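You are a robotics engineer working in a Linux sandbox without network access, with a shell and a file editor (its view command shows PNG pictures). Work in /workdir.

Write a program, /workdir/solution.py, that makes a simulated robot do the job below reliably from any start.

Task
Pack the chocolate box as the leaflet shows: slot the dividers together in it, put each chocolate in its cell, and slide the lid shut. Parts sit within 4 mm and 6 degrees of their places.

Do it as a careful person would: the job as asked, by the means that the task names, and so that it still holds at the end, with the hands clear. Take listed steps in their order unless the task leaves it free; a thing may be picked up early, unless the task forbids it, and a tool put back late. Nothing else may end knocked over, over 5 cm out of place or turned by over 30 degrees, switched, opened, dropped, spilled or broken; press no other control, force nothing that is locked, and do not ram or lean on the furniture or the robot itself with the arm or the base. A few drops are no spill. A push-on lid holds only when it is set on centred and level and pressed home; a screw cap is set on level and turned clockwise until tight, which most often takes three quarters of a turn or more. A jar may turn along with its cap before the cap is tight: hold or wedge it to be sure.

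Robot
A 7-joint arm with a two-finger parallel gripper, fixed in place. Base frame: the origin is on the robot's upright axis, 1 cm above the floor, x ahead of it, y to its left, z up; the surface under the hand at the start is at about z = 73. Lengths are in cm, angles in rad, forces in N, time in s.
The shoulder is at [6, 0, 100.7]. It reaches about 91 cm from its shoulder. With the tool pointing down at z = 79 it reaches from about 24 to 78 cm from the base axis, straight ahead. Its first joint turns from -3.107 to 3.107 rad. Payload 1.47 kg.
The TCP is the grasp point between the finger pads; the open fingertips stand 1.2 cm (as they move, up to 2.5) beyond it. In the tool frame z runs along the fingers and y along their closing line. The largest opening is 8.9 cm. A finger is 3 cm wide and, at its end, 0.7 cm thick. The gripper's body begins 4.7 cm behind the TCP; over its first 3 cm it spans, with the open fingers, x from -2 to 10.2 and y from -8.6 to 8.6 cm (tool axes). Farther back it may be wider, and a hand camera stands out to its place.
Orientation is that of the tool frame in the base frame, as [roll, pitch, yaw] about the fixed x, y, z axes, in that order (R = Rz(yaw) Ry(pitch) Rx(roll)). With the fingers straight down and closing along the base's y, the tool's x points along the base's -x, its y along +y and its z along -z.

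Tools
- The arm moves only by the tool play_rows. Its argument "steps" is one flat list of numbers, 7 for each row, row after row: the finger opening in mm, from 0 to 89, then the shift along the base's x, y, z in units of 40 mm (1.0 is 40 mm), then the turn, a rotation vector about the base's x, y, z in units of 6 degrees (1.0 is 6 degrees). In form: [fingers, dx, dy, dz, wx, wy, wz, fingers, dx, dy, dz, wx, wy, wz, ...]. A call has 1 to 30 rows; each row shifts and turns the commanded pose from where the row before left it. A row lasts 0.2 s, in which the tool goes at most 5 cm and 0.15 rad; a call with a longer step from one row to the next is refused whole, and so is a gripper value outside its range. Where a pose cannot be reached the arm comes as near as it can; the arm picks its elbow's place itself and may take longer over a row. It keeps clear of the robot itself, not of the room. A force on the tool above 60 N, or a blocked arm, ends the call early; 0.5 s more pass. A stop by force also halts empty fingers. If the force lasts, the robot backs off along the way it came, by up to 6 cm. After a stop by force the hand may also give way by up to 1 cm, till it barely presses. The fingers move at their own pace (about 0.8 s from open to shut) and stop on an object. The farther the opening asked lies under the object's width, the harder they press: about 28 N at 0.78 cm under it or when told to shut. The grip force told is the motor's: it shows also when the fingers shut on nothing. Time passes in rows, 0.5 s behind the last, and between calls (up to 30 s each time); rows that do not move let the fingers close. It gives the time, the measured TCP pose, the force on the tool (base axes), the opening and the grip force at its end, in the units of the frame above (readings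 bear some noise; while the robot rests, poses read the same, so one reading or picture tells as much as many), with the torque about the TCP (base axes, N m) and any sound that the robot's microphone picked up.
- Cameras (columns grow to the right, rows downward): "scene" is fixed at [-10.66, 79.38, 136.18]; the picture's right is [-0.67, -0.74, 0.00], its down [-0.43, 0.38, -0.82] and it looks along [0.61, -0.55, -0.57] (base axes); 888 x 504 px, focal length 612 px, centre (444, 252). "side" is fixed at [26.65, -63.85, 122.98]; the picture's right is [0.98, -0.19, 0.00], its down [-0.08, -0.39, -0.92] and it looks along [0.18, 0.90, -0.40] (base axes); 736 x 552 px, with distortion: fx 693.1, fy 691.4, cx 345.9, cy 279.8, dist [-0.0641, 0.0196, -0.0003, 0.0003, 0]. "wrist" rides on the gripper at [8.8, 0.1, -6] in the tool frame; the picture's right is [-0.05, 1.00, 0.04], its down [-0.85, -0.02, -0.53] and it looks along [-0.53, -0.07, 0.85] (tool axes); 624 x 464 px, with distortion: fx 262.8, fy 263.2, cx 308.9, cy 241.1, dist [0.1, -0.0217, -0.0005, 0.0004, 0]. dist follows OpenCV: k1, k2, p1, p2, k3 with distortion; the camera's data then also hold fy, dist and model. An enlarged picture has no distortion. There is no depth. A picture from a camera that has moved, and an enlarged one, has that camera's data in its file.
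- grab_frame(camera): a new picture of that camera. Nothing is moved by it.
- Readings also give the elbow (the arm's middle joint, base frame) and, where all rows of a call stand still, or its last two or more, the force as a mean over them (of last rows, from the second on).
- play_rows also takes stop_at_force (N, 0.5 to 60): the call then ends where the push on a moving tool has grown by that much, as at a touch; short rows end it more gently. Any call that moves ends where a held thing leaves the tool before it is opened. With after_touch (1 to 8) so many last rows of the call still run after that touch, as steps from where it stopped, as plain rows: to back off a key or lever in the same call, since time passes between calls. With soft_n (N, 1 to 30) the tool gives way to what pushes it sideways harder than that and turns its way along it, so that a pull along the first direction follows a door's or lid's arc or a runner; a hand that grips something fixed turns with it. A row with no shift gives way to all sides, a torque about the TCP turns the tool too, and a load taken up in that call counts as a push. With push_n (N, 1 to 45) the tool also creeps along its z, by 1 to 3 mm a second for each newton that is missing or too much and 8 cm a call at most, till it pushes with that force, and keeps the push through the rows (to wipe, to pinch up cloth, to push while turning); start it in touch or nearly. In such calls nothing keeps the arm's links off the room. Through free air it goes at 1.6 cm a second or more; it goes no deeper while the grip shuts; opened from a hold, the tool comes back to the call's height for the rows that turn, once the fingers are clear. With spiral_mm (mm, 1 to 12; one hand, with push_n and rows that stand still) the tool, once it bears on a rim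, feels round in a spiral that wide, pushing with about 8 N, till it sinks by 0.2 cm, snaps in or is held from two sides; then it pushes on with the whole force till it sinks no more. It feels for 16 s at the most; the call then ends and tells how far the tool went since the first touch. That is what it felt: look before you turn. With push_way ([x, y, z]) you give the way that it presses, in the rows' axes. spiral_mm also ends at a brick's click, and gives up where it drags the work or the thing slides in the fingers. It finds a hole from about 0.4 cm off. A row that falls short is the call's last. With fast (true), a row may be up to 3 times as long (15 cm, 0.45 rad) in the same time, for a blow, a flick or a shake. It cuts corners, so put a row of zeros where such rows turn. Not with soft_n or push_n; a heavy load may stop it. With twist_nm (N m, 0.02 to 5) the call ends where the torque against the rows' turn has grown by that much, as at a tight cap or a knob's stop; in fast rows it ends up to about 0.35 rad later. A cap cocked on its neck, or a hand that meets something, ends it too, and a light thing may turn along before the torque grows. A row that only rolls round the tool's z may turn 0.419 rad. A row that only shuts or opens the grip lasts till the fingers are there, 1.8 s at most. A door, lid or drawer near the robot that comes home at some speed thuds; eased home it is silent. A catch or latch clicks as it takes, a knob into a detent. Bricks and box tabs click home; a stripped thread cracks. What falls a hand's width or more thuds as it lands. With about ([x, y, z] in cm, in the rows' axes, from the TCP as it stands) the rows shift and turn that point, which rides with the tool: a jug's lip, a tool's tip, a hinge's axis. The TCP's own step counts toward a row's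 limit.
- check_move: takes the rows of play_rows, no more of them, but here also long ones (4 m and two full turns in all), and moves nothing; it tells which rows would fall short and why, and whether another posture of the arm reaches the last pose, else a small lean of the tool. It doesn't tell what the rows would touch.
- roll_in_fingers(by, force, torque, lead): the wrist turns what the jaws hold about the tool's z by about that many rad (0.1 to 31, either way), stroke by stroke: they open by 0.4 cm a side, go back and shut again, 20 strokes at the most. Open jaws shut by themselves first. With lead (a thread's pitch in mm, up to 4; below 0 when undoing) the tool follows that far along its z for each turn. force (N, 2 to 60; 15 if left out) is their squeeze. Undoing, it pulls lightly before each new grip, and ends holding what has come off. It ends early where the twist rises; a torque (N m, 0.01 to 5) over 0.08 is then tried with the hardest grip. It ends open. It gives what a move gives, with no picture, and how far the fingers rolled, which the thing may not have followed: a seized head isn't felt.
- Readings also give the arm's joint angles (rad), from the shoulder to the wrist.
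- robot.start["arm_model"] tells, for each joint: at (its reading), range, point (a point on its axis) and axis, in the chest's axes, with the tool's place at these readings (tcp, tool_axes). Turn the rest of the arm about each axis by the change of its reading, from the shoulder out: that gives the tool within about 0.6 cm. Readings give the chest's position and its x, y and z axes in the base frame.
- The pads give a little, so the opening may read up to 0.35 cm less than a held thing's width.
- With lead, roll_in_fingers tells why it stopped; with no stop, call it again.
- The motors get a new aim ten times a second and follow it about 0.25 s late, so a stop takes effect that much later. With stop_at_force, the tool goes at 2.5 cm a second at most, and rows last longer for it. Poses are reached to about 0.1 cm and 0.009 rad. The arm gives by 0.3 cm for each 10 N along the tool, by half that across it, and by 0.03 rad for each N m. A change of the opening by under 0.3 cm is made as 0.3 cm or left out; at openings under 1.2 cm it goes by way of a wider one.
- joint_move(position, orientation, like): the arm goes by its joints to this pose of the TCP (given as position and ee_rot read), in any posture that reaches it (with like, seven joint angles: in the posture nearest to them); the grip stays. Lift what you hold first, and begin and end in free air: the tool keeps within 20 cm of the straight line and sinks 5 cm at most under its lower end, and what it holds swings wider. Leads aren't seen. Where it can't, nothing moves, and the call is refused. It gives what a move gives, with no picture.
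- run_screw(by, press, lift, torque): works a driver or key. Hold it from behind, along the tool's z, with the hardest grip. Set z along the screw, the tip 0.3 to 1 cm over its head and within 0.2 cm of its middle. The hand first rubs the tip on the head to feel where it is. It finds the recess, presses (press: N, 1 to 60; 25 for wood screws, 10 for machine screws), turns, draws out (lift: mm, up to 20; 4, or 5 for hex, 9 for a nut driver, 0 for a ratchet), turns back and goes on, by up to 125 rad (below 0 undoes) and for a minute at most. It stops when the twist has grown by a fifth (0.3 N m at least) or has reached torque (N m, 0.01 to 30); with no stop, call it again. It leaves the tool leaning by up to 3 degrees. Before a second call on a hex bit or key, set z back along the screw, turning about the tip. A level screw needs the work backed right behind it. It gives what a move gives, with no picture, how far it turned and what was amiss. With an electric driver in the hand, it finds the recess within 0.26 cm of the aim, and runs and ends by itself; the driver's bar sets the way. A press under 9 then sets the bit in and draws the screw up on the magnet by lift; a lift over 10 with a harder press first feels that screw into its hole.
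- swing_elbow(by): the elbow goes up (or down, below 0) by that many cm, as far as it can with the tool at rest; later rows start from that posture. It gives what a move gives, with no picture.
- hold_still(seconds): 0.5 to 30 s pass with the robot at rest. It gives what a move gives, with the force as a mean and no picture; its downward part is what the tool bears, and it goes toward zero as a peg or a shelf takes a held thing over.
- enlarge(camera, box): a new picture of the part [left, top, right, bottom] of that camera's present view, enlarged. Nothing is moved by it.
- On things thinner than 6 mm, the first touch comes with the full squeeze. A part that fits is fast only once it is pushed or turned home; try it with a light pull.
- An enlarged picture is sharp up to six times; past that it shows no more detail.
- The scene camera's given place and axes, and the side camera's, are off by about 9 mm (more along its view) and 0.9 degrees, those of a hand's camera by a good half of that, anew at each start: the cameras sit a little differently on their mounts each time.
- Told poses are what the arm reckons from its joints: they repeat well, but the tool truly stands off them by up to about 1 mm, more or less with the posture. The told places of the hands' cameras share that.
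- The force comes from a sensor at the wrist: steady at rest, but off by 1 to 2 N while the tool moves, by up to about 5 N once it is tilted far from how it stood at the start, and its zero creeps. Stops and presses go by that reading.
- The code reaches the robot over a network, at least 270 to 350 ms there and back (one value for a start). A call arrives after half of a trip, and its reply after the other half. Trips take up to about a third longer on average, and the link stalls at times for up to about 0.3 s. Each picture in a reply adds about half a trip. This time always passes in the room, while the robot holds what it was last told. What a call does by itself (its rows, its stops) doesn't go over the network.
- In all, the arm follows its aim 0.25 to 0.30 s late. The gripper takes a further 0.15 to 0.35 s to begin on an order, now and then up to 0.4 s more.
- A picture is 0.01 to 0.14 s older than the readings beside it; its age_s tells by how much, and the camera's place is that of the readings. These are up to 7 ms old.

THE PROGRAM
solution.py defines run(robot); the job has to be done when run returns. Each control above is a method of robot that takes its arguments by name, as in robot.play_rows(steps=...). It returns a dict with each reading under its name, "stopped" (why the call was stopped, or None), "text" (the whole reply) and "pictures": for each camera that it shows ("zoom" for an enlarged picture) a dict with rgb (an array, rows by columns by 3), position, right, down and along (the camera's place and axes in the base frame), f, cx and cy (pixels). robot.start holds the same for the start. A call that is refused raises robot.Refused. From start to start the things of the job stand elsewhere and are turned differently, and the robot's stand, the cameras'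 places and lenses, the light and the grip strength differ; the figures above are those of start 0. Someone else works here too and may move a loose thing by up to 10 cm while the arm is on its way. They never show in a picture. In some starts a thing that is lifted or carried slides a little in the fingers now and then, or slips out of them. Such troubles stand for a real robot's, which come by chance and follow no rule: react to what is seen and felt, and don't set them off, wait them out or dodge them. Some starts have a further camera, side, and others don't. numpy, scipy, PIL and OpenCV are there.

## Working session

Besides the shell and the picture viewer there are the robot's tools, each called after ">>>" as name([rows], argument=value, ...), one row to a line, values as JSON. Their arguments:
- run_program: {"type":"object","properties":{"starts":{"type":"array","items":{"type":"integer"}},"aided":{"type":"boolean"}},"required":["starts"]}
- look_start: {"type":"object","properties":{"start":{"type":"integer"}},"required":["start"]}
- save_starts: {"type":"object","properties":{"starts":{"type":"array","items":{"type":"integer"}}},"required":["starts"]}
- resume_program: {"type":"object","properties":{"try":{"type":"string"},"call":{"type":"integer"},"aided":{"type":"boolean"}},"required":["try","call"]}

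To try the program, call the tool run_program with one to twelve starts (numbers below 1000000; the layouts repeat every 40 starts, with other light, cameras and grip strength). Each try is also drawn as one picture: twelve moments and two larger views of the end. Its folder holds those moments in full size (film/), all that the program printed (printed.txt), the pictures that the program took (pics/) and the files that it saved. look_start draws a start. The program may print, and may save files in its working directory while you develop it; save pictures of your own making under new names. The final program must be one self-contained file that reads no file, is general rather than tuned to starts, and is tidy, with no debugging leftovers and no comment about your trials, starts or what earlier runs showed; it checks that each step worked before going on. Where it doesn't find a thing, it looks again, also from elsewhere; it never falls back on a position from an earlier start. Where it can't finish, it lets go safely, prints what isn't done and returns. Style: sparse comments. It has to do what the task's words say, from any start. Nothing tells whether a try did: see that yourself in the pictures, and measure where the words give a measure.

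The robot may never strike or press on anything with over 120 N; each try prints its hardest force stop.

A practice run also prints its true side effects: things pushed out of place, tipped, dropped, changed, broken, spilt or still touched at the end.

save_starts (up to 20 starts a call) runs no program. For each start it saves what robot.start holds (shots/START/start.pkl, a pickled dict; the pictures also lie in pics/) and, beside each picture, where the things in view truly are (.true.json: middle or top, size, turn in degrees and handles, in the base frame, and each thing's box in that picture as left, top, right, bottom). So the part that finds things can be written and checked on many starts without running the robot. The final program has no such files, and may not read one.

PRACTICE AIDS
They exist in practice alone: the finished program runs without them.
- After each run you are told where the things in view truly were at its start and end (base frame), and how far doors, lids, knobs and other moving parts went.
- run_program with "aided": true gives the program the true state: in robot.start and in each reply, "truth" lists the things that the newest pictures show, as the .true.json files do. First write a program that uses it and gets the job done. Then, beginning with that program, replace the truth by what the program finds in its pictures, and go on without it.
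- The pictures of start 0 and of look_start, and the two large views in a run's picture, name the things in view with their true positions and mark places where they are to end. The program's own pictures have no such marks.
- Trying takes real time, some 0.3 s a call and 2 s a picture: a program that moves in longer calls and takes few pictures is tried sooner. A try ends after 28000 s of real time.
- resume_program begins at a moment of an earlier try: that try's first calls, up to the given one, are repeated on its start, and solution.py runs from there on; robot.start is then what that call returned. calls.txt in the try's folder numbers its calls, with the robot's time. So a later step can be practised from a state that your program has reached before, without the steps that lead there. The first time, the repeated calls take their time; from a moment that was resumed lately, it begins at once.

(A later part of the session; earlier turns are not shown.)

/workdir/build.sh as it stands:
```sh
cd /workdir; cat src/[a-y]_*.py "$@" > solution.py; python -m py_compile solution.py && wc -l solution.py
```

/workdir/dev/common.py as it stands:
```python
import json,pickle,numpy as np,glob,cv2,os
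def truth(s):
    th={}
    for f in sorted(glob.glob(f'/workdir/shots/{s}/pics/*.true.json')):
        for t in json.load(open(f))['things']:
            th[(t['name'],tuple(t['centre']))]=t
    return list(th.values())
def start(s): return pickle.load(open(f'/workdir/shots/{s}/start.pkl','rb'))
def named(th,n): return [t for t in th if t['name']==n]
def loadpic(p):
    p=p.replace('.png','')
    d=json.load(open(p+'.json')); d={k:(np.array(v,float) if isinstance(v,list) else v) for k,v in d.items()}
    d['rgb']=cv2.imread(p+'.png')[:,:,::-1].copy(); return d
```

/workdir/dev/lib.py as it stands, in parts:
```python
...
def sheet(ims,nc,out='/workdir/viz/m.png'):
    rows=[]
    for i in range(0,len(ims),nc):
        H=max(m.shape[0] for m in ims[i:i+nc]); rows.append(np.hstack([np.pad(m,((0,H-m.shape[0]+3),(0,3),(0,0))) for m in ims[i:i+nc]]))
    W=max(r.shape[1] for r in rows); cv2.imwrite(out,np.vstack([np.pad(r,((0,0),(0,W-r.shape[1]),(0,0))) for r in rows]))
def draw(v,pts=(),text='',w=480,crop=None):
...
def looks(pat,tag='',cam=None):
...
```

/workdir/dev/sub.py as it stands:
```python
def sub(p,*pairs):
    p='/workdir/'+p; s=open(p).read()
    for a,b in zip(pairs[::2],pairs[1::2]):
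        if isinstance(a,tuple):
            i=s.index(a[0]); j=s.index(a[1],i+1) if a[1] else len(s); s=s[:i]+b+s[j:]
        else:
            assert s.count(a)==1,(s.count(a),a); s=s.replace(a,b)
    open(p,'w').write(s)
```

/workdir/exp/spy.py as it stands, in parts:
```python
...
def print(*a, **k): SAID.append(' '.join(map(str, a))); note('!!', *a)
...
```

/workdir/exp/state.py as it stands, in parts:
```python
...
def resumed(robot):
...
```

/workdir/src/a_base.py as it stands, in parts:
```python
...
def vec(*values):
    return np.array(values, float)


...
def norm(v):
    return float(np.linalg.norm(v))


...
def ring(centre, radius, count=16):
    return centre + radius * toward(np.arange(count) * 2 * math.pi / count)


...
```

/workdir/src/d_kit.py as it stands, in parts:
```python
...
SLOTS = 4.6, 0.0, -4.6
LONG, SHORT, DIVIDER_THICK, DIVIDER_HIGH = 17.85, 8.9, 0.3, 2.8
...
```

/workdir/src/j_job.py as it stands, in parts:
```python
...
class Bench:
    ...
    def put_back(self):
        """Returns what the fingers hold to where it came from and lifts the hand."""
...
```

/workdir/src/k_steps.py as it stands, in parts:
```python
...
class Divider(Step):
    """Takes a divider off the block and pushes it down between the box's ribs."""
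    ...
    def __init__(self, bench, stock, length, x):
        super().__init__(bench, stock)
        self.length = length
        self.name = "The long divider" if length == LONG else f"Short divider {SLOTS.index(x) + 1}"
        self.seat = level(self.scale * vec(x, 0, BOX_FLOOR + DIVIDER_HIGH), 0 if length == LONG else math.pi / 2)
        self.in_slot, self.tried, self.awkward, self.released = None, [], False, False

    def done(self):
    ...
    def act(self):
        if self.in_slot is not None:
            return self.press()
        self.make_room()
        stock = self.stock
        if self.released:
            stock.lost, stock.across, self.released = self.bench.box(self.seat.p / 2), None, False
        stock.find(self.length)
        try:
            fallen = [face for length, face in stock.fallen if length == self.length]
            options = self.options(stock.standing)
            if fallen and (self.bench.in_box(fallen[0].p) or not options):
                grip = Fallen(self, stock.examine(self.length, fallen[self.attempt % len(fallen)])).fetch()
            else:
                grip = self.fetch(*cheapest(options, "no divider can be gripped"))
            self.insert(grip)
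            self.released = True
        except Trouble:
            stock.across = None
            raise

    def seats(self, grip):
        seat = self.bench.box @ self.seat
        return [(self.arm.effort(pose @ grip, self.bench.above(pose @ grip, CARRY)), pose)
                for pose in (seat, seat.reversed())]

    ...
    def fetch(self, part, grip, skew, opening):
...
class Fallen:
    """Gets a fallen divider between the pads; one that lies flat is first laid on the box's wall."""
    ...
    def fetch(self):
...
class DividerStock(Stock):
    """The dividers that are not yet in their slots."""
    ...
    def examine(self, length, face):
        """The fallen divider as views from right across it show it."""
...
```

```bash
cd /workdir/dev && export OMP_NUM_THREADS=1 OPENBLAS_NUM_THREADS=1 && cat > t_111.py <<'E'
from lib import *
Ls=[l for l in looks('074_start111') if 133<=l.call<=161]
c=vec(13.3,57.4,75.1)
sheet([draw(l.view,[],l.call,390,ring(c,8)) for l in Ls if l.call!=149],4)
for t in Ls[0].truth: print(t)
E
python t_111.py | cut -c1-250
```

```text
{'name': 'chocolate box', 'centre': [26.9, 33.0, 75.8], 'size': [18.3, 10.0, 4.4], 'yaw': 151.0, 'tilt': 0, 'foot_top_z': [73.6, 78.0]}
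{'name': 'long divider', 'centre': [26.9, 33.0, 75.4], 'size': [16.7, 0.3, 2.6], 'yaw': -29.0, 'tilt': 0, 'foot_top_z': [74.1, 76.7]}
{'name': 'short divider', 'centre': [13.3, 57.4, 74.9], 'size': [8.4, 0.3, 2.6], 'yaw': -160.0, 'tilt': 64, 'foot_top_z': [74.2, 75.6]}
{'name': 'short divider', 'centre': [26.9, 33.0, 75.4], 'size': [8.4, 0.3, 2.6], 'yaw': 61.0, 'tilt': 0, 'foot_top_z': [74.1, 76.7]}
{'name': 'short divider', 'centre': [23.1, 35.1, 75.4], 'size': [8.4, 0.3, 2.6], 'yaw': 61.0, 'tilt': 0, 'foot_top_z': [74.1, 76.7]}
{'name': 'dark chocolate truffle', 'centre': [46.0, 11.5, 75.5], 'size': [2.7, 2.6, 2.4], 'yaw': -147.0, 'tilt': 0, 'foot_top_z': [74.3, 76.7]}
{'name': 'gold foil praline', 'centre': [36.8, 16.4, 75.6], 'size': [2.7, 2.6, 2.7], 'yaw': 63.0, 'tilt': 0, 'foot_top_z': [74.3, 77.0]}
{'name': 'white chocolate praline', 'centre': [40.6, 15.6, 75.2], 'size': [2.7, 2.6, 2.0], 'yaw': -39.0, 'tilt': 0, 'foot_top_z': [74.3, 76.2]}
{'name': 'red foil praline', 'centre': [50.9, 14.8, 75.3], 'size': [2.7, 2.6, 2.1], 'yaw': 173.0, 'tilt': 0, 'foot_top_z': [74.3, 76.4]}
{'name': 'white chocolate praline', 'centre': [45.8, 17.3, 75.2], 'size': [2.7, 2.6, 2.0], 'yaw': 106.0, 'tilt': 0, 'foot_top_z': [74.3, 76.2]}
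{'name': 'red foil praline', 'centre': [42.0, 20.3, 75.3], 'size': [2.7, 2.6, 2.1], 'yaw': -80.0, 'tilt': 0, 'foot_top_z': [74.3, 76.4]}
{'name': 'dark chocolate truffle', 'centre': [56.2, 5.7, 75.5], 'size': [2.7, 2.6, 2.4], 'yaw': -69.0, 'tilt': 0, 'foot_top_z': [74.3, 76.7]}
{'name': 'gold foil praline', 'centre': [50.1, 6.9, 75.6], 'size': [2.7, 2.6, 2.7], 'yaw': -24.0, 'tilt': 0, 'foot_top_z': [74.3, 77.0]}
{'name': 'sliding lid', 'centre': [58.0, 20.4, 75.8], 'size': [17.5, 9.1, 1.9], 'yaw': 123.0, 'tilt': 0, 'foot_top_z': [74.8, 76.7]}
{'name': 'divider block', 'centre': [13.6, 57.8, 74.3], 'size': [14.7, 6.5, 1.4], 'yaw': -70.0, 'tilt': 0, 'foot_top_z': [73.6, 75.0]}
{'name': 'chocolate box leaflet', 'centre': [53.5, 68.7, 87.9], 'size': [45.2, 20.7, 28.5], 'yaw': -34.0, 'tilt': 0, 'foot_top_z': [73.6, 102.2]}
```

View /workdir/viz/m.png

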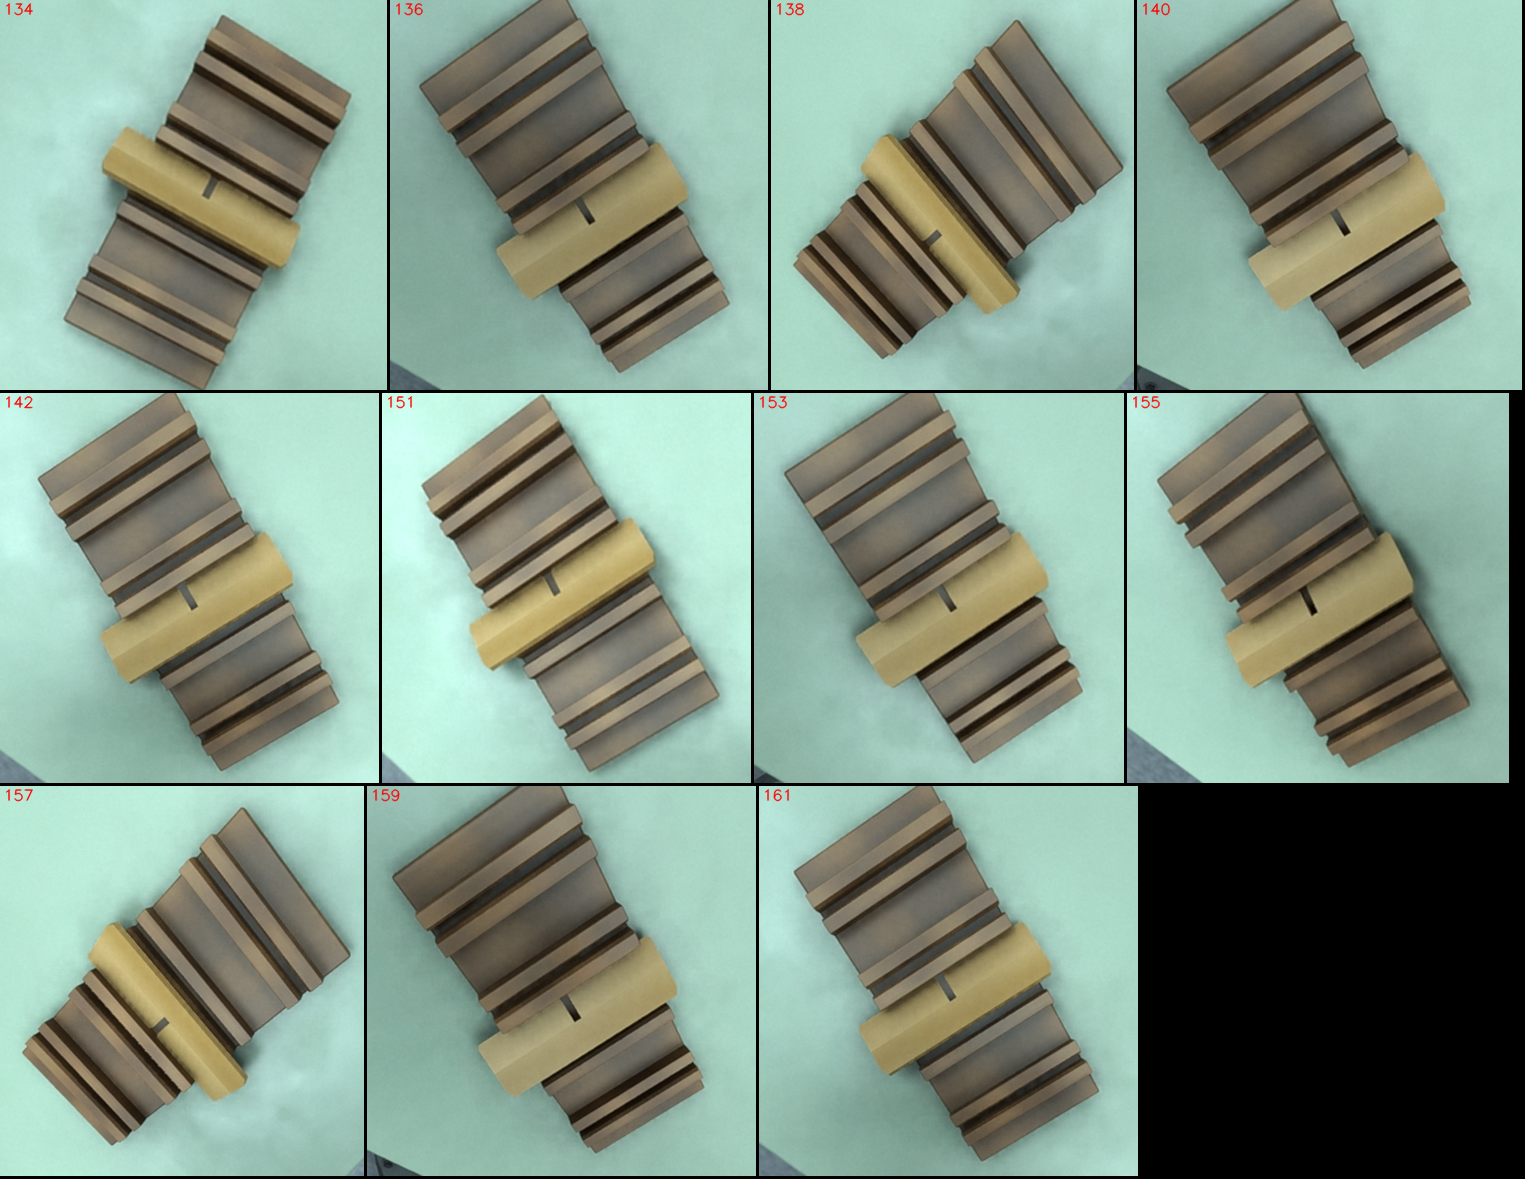

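```bash
cd /workdir/dev && python - <<'E'
from sub import sub
sub('src/k_steps.py',
'''                grip = Fallen(self, stock.examine(self.length, fallen[self.attempt % len(fallen)])).fetch()
''','''                grip = Fallen(self, self.make_out(fallen[self.attempt % len(fallen)])).fetch()
''',
'''        self.in_slot, self.tried, self.awkward, self.released = None, [], False, False
''','''        self.in_slot, self.tried, self.lain, self.awkward, self.released = None, [], [], False, False
''',
'''    def seats(self, grip):
        seat = self.bench.box @ self.seat
''','''    def make_out(self, face):
        """The fallen divider as a closer look shows it, or as first seen if that has twice led nowhere."""
        failures = sum(norm(face.p - spot) < 3 for spot in self.lain)
        self.lain.append(face.p)
        return face if failures % 4 > 1 else self.stock.examine(self.length, face)

    def seats(self, grip):
        seat = self.bench.box @ self.seat
''')
E
cd .. && python dev/mkresume.py 074_start111:131 && cat > exp/bay.py <<'E'


def run(robot):
    bench = resumed(robot)
    stock = DividerStock(bench)
    stock.spot = vec(13.3, 57.4, 75.8)
    try:
        for x in SLOTS[2:]:
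            step = Divider(bench, stock, SHORT, x); step.run()
        print('ALL IN')
    except Trouble as t: print('FAILED', step.name, t)
    bench.put_back()
E
bash build.sh exp/state.py exp/bay.py exp/spy.py
```

```text
2563 solution.py
```

>>> resume_program(try="074_start111", call=131, aided=true)

```text
start 111: the program ran to its end; ended at 898 s after 200 calls; force stops 0; side effects: none; picture: runs/075_start111/film.png
truly, at the start (base frame, cm): chocolate box middle [26.8, 33.0, 75.8], turned 152.0 degrees; long divider middle [13.7, 61.2, 75.5], turned 21.0 degrees; short divider middle [13.1, 58.2, 75.5], turned -168.0 degrees; short divider middle [14.0, 56.3, 75.5], turned -161.0 degrees; short divider middle [15.5, 50.4, 74.9], turned -165.0 degrees; dark chocolate truffle middle [46.0, 11.5, 75.5], turned -147.0 degrees; gold foil praline middle [36.8, 16.4, 75.6], turned 63.0 degrees; white chocolate praline middle [40.6, 15.6, 75.2], turned -39.0 degrees; red foil praline middle [50.9, 14.8, 75.3], turned 173.0 degrees; white chocolate praline middle [45.8, 17.3, 75.2], turned 106.0 degrees; red foil praline middle [42.0, 20.3, 75.3], turned -80.0 degrees; dark chocolate truffle middle [56.2, 5.7, 75.5], turned -69.0 degrees; gold foil praline middle [50.1, 6.9, 75.6], turned -24.0 degrees; sliding lid middle [58.0, 20.4, 75.8], turned 123.0 degrees; chocolate platter middle [46.7, 13.1, 74.0], turned -50.0 degrees; lid rest middle [59.4, 19.3, 74.2], turned -41.0 degrees
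truly, at the end (base frame, cm): chocolate box middle [31.0, 36.0, 75.8], turned 166.0 degrees; long divider middle [31.0, 36.0, 75.4], turned -14.0 degrees; short divider middle [35.2, 36.3, 76.1], turned 19.0 degrees; short divider middle [31.0, 36.0, 75.4], turned 76.0 degrees; short divider middle [26.8, 37.0, 75.4], turned 76.0 degrees; dark chocolate truffle middle [46.0, 11.5, 75.5], turned -147.0 degrees; gold foil praline middle [36.8, 16.4, 75.6], turned 63.0 degrees; white chocolate praline middle [40.6, 15.6, 75.2], turned -39.0 degrees; red foil praline middle [50.9, 14.8, 75.3], turned 173.0 degrees; white chocolate praline middle [45.8, 17.3, 75.2], turned 106.0 degrees; red foil praline middle [42.0, 20.3, 75.3], turned -80.0 degrees; dark chocolate truffle middle [56.2, 5.7, 75.5], turned -69.0 degrees; gold foil praline middle [50.1, 6.9, 75.6], turned -24.0 degrees; sliding lid middle [58.0, 20.4, 75.8], turned 123.0 degrees; chocolate platter middle [46.7, 13.1, 74.0], turned -50.0 degrees; lid rest middle [59.4, 19.3, 74.2], turned -41.0 degrees
9 troubles; FAILED Short divider 3 it did not work after several attempts
```

```bash
cd /workdir && grep -v " box " runs/075_start111/notes.txt | cut -c1-200
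```

```text
#9 dividers 0 [[8.90 [13.44 57.32 75.39] 0.61 0.04]]
#15 examined [[8.90 [13.29 57.42 75.61] -0.16 -0.016]]
#19 took 1.95 2.60 0.000 [0.07 0.017 0.79]
#19 !! Short divider 3: the fingers did not get hold of the part.
#19 at [13.36 57.46 77.57] 328.80 None
#23 Short divider 3 0.02 1.09 0.05
#29 dividers 0 [[8.90 [13.38 57.43 75.22] 0.42 0.04]]
#36 examined [[8.90 [13.30 57.44 75.66] -0.16 -0.003]]
#40 pushed [11.31 4.02 0.000] [11.26 4.03 0.02] None
#40 !! Short divider 3: the divider had to be moved clear.
#40 at [18.19 60.16 77.62] 404.20 None
#43 Short divider 3 0.03 1.10 0.05
#49 dividers 0 [[8.90 [14.83 57.54 75.32] 0.62 0.02]]
#53 pushed [11.23 4.23 -0.000] [11.31 4.28 -0.02] None
#53 !! Short divider 3: the divider had to be moved clear.
#53 at [20.38 58.89 77.72] 448.80 None
#56 Short divider 3 0.02 1.08 0.05
#63 dividers 0 [[8.90 [22.56 61.74 74.68] 0.008 0.14]]
#70 examined [[8.90 [22.54 61.73 74.77] 0.003 0.10]]
#74 took 2.59 2.60 17.90 [-0.019 0.10 0.018]
#74 rest [0.000 -4.70 4.65] [0.08 0.000 1.40] 0.15
#80 laid [0.04 0.11 0.44] [-0.20 0.20 -0.20] 2.59
#87 scoop 0.29 [0.000 -0.40 13.90] [0.15 0.14 0.70] 50.19
#89 scooped 0.29
#90 !! Short divider 3: the part slipped out of the fingers.
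#90 at [29.27 32.35 84.17] 556.10 stopped in row 17: the held thing left the tool; the commanded pose is now the measured one
#93 Short divider 3 0.03 1.11 0.05
#101 dividers 0 [[8.90 [29.44 33.02 76.64] -0.33 -0.43]]
#107 examined [[8.90 [29.44 33.04 76.66] -0.35 -0.42]]
#109 !! Short divider 3: the fingers met something on the way down.
#109 at [29.12 33.26 79.45] 618.90 stopped in row 9: the force on the tool changed by as much as was asked; the commanded pose now lies on the row's line, as far along as the tool got
#112 Short divider 3 0.019 1.10 0.05
#119 dividers 0 [[8.90 [29.53 33.02 76.65] -0.31 -0.43]]
#127 examined [[8.90 [29.51 33.02 76.68] -0.35 -0.44]]
#131 pushed [4.77 1.51 -0.000] [4.86 1.45 0.05] None
#131 !! Short divider 3: the divider had to be moved clear.
#131 at [29.03 31.89 80.90] 685.10 None
#139 Short divider 3 0.018 3.19 0.13
#147 dividers 0 [[8.90 [32.42 35.05 76.55] -0.32 -0.38]]
#153 examined [[8.90 [32.42 35.08 76.62] -0.39 -0.41]]
#155 !! Short divider 3: the fingers met something on the way down.
#155 at [32.06 35.22 79.52] 753.50 stopped in row 8: the force on the tool changed by as much as was asked; the commanded pose now lies on the row's line, as far along as the tool got
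#158 Short divider 3 0.016 1.24 0.002
#166 dividers 0 [[8.90 [32.45 35.01 76.50] -0.31 -0.37]]
#172 examined [[8.90 [32.43 35.02 76.57] -0.38 -0.40]]
#175 pushed [4.61 1.94 -0.000] [4.62 1.93 -0.03] None
#175 !! Short divider 3: the divider had to be moved clear.
#175 at [31.91 33.89 80.62] 816.80 None
#182 Short divider 3 0.011 1.07 0.05
#189 dividers 0 [[8.90 [35.16 36.33 76.11] -0.32 -0.31]]
#195 examined [[8.90 [35.16 36.37 76.28] -0.42 -0.31]]
#197 !! Short divider 3: the fingers met something on the way down.
#197 at [33.52 36.22 79.57] 888.40 stopped in row 9: the force on the tool changed by as much as was asked; the commanded pose now lies on the row's line, as far along as the tool got
#200 Short divider 3 0.010 1.24 0.003
#200 !! FAILED Short divider 3 it did not work after several attempts
```

```bash
cd /workdir && python final.py && cp solution.py dev/final_v4.py && python -m py_compile solution.py && grep -n "open(\|pickle\|truth\|import " solution.py; cat dev/end72.py | head -40; cat dev/t_72.py
```

```text
used once: []
2434 lines
2:import copy
3:import itertools
4:import math
5:from contextlib import suppress
7:import cv2
8:import numpy as np
9:from scipy import ndimage
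10:from scipy.spatial.transform import Rotation
import numpy as np
# box, long, 3 short, dark gold white red white red dark gold, lid
D={
158:"24.6 61.6 75.9 -114;24.6 61.6 75.4 66;24.6 61.6 75.4 156;26.3 65.6 75.4 -24;22.8 57.6 75.4 156;21.6 60.5 75.3;27.5 62.6 75.5;25.9 58.6 75.1;23.3 64.6 75.2;25.1 68.6 75.1;23.9 54.6 75.2;29.2 66.9 75.3;19.9 56.5 75.5;24.4 61.3 78.1 -114",
159:"41.4 57.6 75.4 168;41.4 57.6 75 -12;45.6 56.7 75 -102;41.5 57.6 75 -102;37.3 58.5 75 78;39.8 60.3 74.9;43 55.1 75;48.3 58.4 74.7;34.9 56.9 74.8;38.8 55.9 74.7;44 59.3 74.8;47.1 54.2 74.9;35.8 61.1 75;41.1 57.7 77.6 168",
160:"48.4 32.3 75.4 121;48.4 32.3 74.9 121;50.8 28.4 74.9 -149;46.1 36.2 74.9 -149;48.4 32.3 74.9 -149;49.4 35.5 74.8;47.2 39.4 75;54.1 27.5 74.6;51.7 31.5 74.7;45.2 33.1 74.6;42.9 36.9 74.7;49.9 25.3 74.8;47.6 29.1 75;48.2 32.6 77.7 121",
161:"49.7 45.2 75.8 -50;49.7 45.2 75.3 -50;46.8 48.6 75.3 -140;52.6 41.8 75.3 -140;49.7 45.2 75.3 -140;47.3 51.7 75.2;50.1 48.3 75.4;43.7 48.8 75;46.5 45.3 75.1;52.9 44.9 75;55.6 41.5 75.1;49.4 42 75.2;52.5 38.5 75.4;50 45 78 -50",
162:"42.8 43 75.5 -38;42.8 43 75 142;39.2 45.7 75 -128;46.3 40.2 75 -128;42.8 43 75 52;38.8 48.9 74.9;46.6 37 75.1;36.1 45 74.7;39.6 42.6 74.8;45.7 43.6 74.7;49.4 40.7 74.8;43.2 39.8 74.9;42.4 46.2 75.1;43 42.7 77.8 -38",
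163:"37.1 56 75.2 -125;37.1 56 74.8 55;34.6 52.4 74.8 145;39.6 59.6 74.8 -35;37.1 56 74.8 145;34.1 55.4 74.7;31.7 51.9 74.9;39 62.5 74.5;35.2 49.5 74.6;37.7 52.9 74.5;36.6 58.9 74.6;42.8 60 74.7;40.2 56.5 74.9;36.9 55.7 77.5 -125",
164:"38.7 49.6 75.5 -35;38.7 49.6 75 -35;35 52.2 75 -125;42.5 47 75 -126;38.7 49.6 75 55;39.2 46.4 74.9;42.9 43.7 75.1;41.9 50.2 74.7;45.7 47.6 74.8;31.7 51.7 74.7;35.2 49 74.8;34.5 55.5 74.9;38.2 52.9 75.1;39 49.5 77.8 -35",
165:"25.8 49.8 76.4 147;25.8 49.8 75.9 147;22 52.3 75.9 -123;29.6 47.3 75.9 -123;25.8 49.8 75.9 -123;30 44.2 75.8;26.3 46.7 76;22.6 49.2 75.6;28.8 50.6 75.7;32.7 48.1 75.6;18.8 51.5 75.7;25.1 53.1 75.8;21.3 55.4 76;25.5 50.1 78.7 147",
166:"55.5 29.6 77.3 -60;55.5 29.6 76.9 -60;55.5 29.6 76.9 -150;57.8 25.7 76.9 -150;53.2 33.5 76.9 -150;54.1 36.6 76.8;57 22.6 76.9;58.7 28.9 76.5;60.9 24.9 76.6;50.1 34.3 76.5;52.4 30.4 76.6;54.6 26.4 76.8;56.4 32.9 76.9;55.7 29.3 79.6 -60",
167:"34 53.1 75.2 -151;34 53.1 74.8 29;37.8 55.2 74.8 -61;34 53.1 74.8 119;30.3 51 74.8 -61;40.6 54.2 74.7;27.4 51.8 74.9;38.5 58.2 74.5;34.8 56 74.6;33.2 50.1 74.5;29.5 48.1 74.6;31 53.9 74.7;36.9 52.3 74.9;33.7 53 77.4 -151",
168:"23.9 54.5 76.7 -20;23.9 54.4 76.2 -20;19.7 56 76.2 -110;23.9 54.4 76.2 -110;28 52.9 76.2 -110;25.2 51.5 76.1;22.6 57.4 76.3;26.8 55.9 75.9;30.8 54.2 76;16.9 54.7 75.9;21.1 53 76;18.5 58.9 76.1;29.3 50 76.3;24.2 54.3 78.9 -20",
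169:"49.3 35.7 76.7 124;49.2 35.7 76.2 124;51.8 32 76.2 -146;49.2 35.7 76.2 -146;46.7 39.5 76.2 34;51.2 28.8 76.1;47.4 42.7 76.3;46.1 36.3 75.9;52.4 35.2 76;55.1 31.4 75.9;43.5 40 76;50 38.9 76.1;48.6 32.5 76.3;49 36 79 124",
}
K='dark gold white red white red dark gold'.split()
def judge(s,t):
    R=[[float(x) for x in r.split()] for r in t.split(';')]; b=R[0]; a=np.radians(b[3]); M=np.array([[np.cos(a),np.sin(a),0],[-np.sin(a),np.cos(a),0],[0,0,1]])
    P=np.array([M@(np.array(r[:3])-b[:3]) for r in R]); sc=np.ptp(P[2:5,0])/9.2
    cells=np.array([(x,y) for y in (2.375,-2.375) for x in (-6.9,-2.3,2.3,6.9)])*sc
    d=np.linalg.norm(P[5:13,None,:2]-cells,axis=2); grid=[K[i] for i in d.argmin(0)]
    dv=max(np.linalg.norm(P[1,:2]),*np.linalg.norm(np.array(sorted(P[2:5,:2].tolist()))-np.array([(-4.6,0),(0,0),(4.6,0)])*sc,axis=1))
    ang=max(abs((r[3]-b[3]+45)%90-45) for r in R[1:5]+R[13:])
    print(s,'s=%.2f'%sc,'div %.2f z%s ang %d'%(dv,sorted(set(P[1:5,2].round(1).tolist())),ang),'choc %.2f'%d.min(1).max(),len(set(d.argmin(1))),'lid',(P[13]-(0.32*sc,0,0)).round(2),' '.join(grid[:4]),'/',' '.join(grid[4:]))
if __name__=='__main__':
    for s,t in D.items(): judge(s,t)
from lib import *
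import end72
ims=[]
for s,t in end72.D.items():
    d='/workdir/runs/072_start%d'%s
    b=[float(x) for x in t.split(';')[0].split()]; table=b[2]-2.2
    P=sorted(glob.glob(d+'/pics/*.png'),key=lambda p:int(os.path.basename(p).split('_')[0]))
    best=None
    for p in [p for p in P if not os.path.basename(p).startswith('000')][:5]:
        v=View(loadpic(p))
        for g in chart_guesses(v,table,vec(6,0,100.7)):
            r=read_chart(v,*g)
            if r and (best is None or v.density(r[0].p)>best[0]): best=(v.density(r[0].p),v,r)
    _,v,r=best
    a=ortho(v,r[0],(-7,7),(-4.6,4.6),19,s)
    e=ortho(View(loadpic(P[-1])),level(vec(b[0],b[1],b[2]+1.2),b[3]*DEG),(-11.5,12.5),(-8,8),10.9,s)
    ims+=[a,e]
sheet(ims,6)
```

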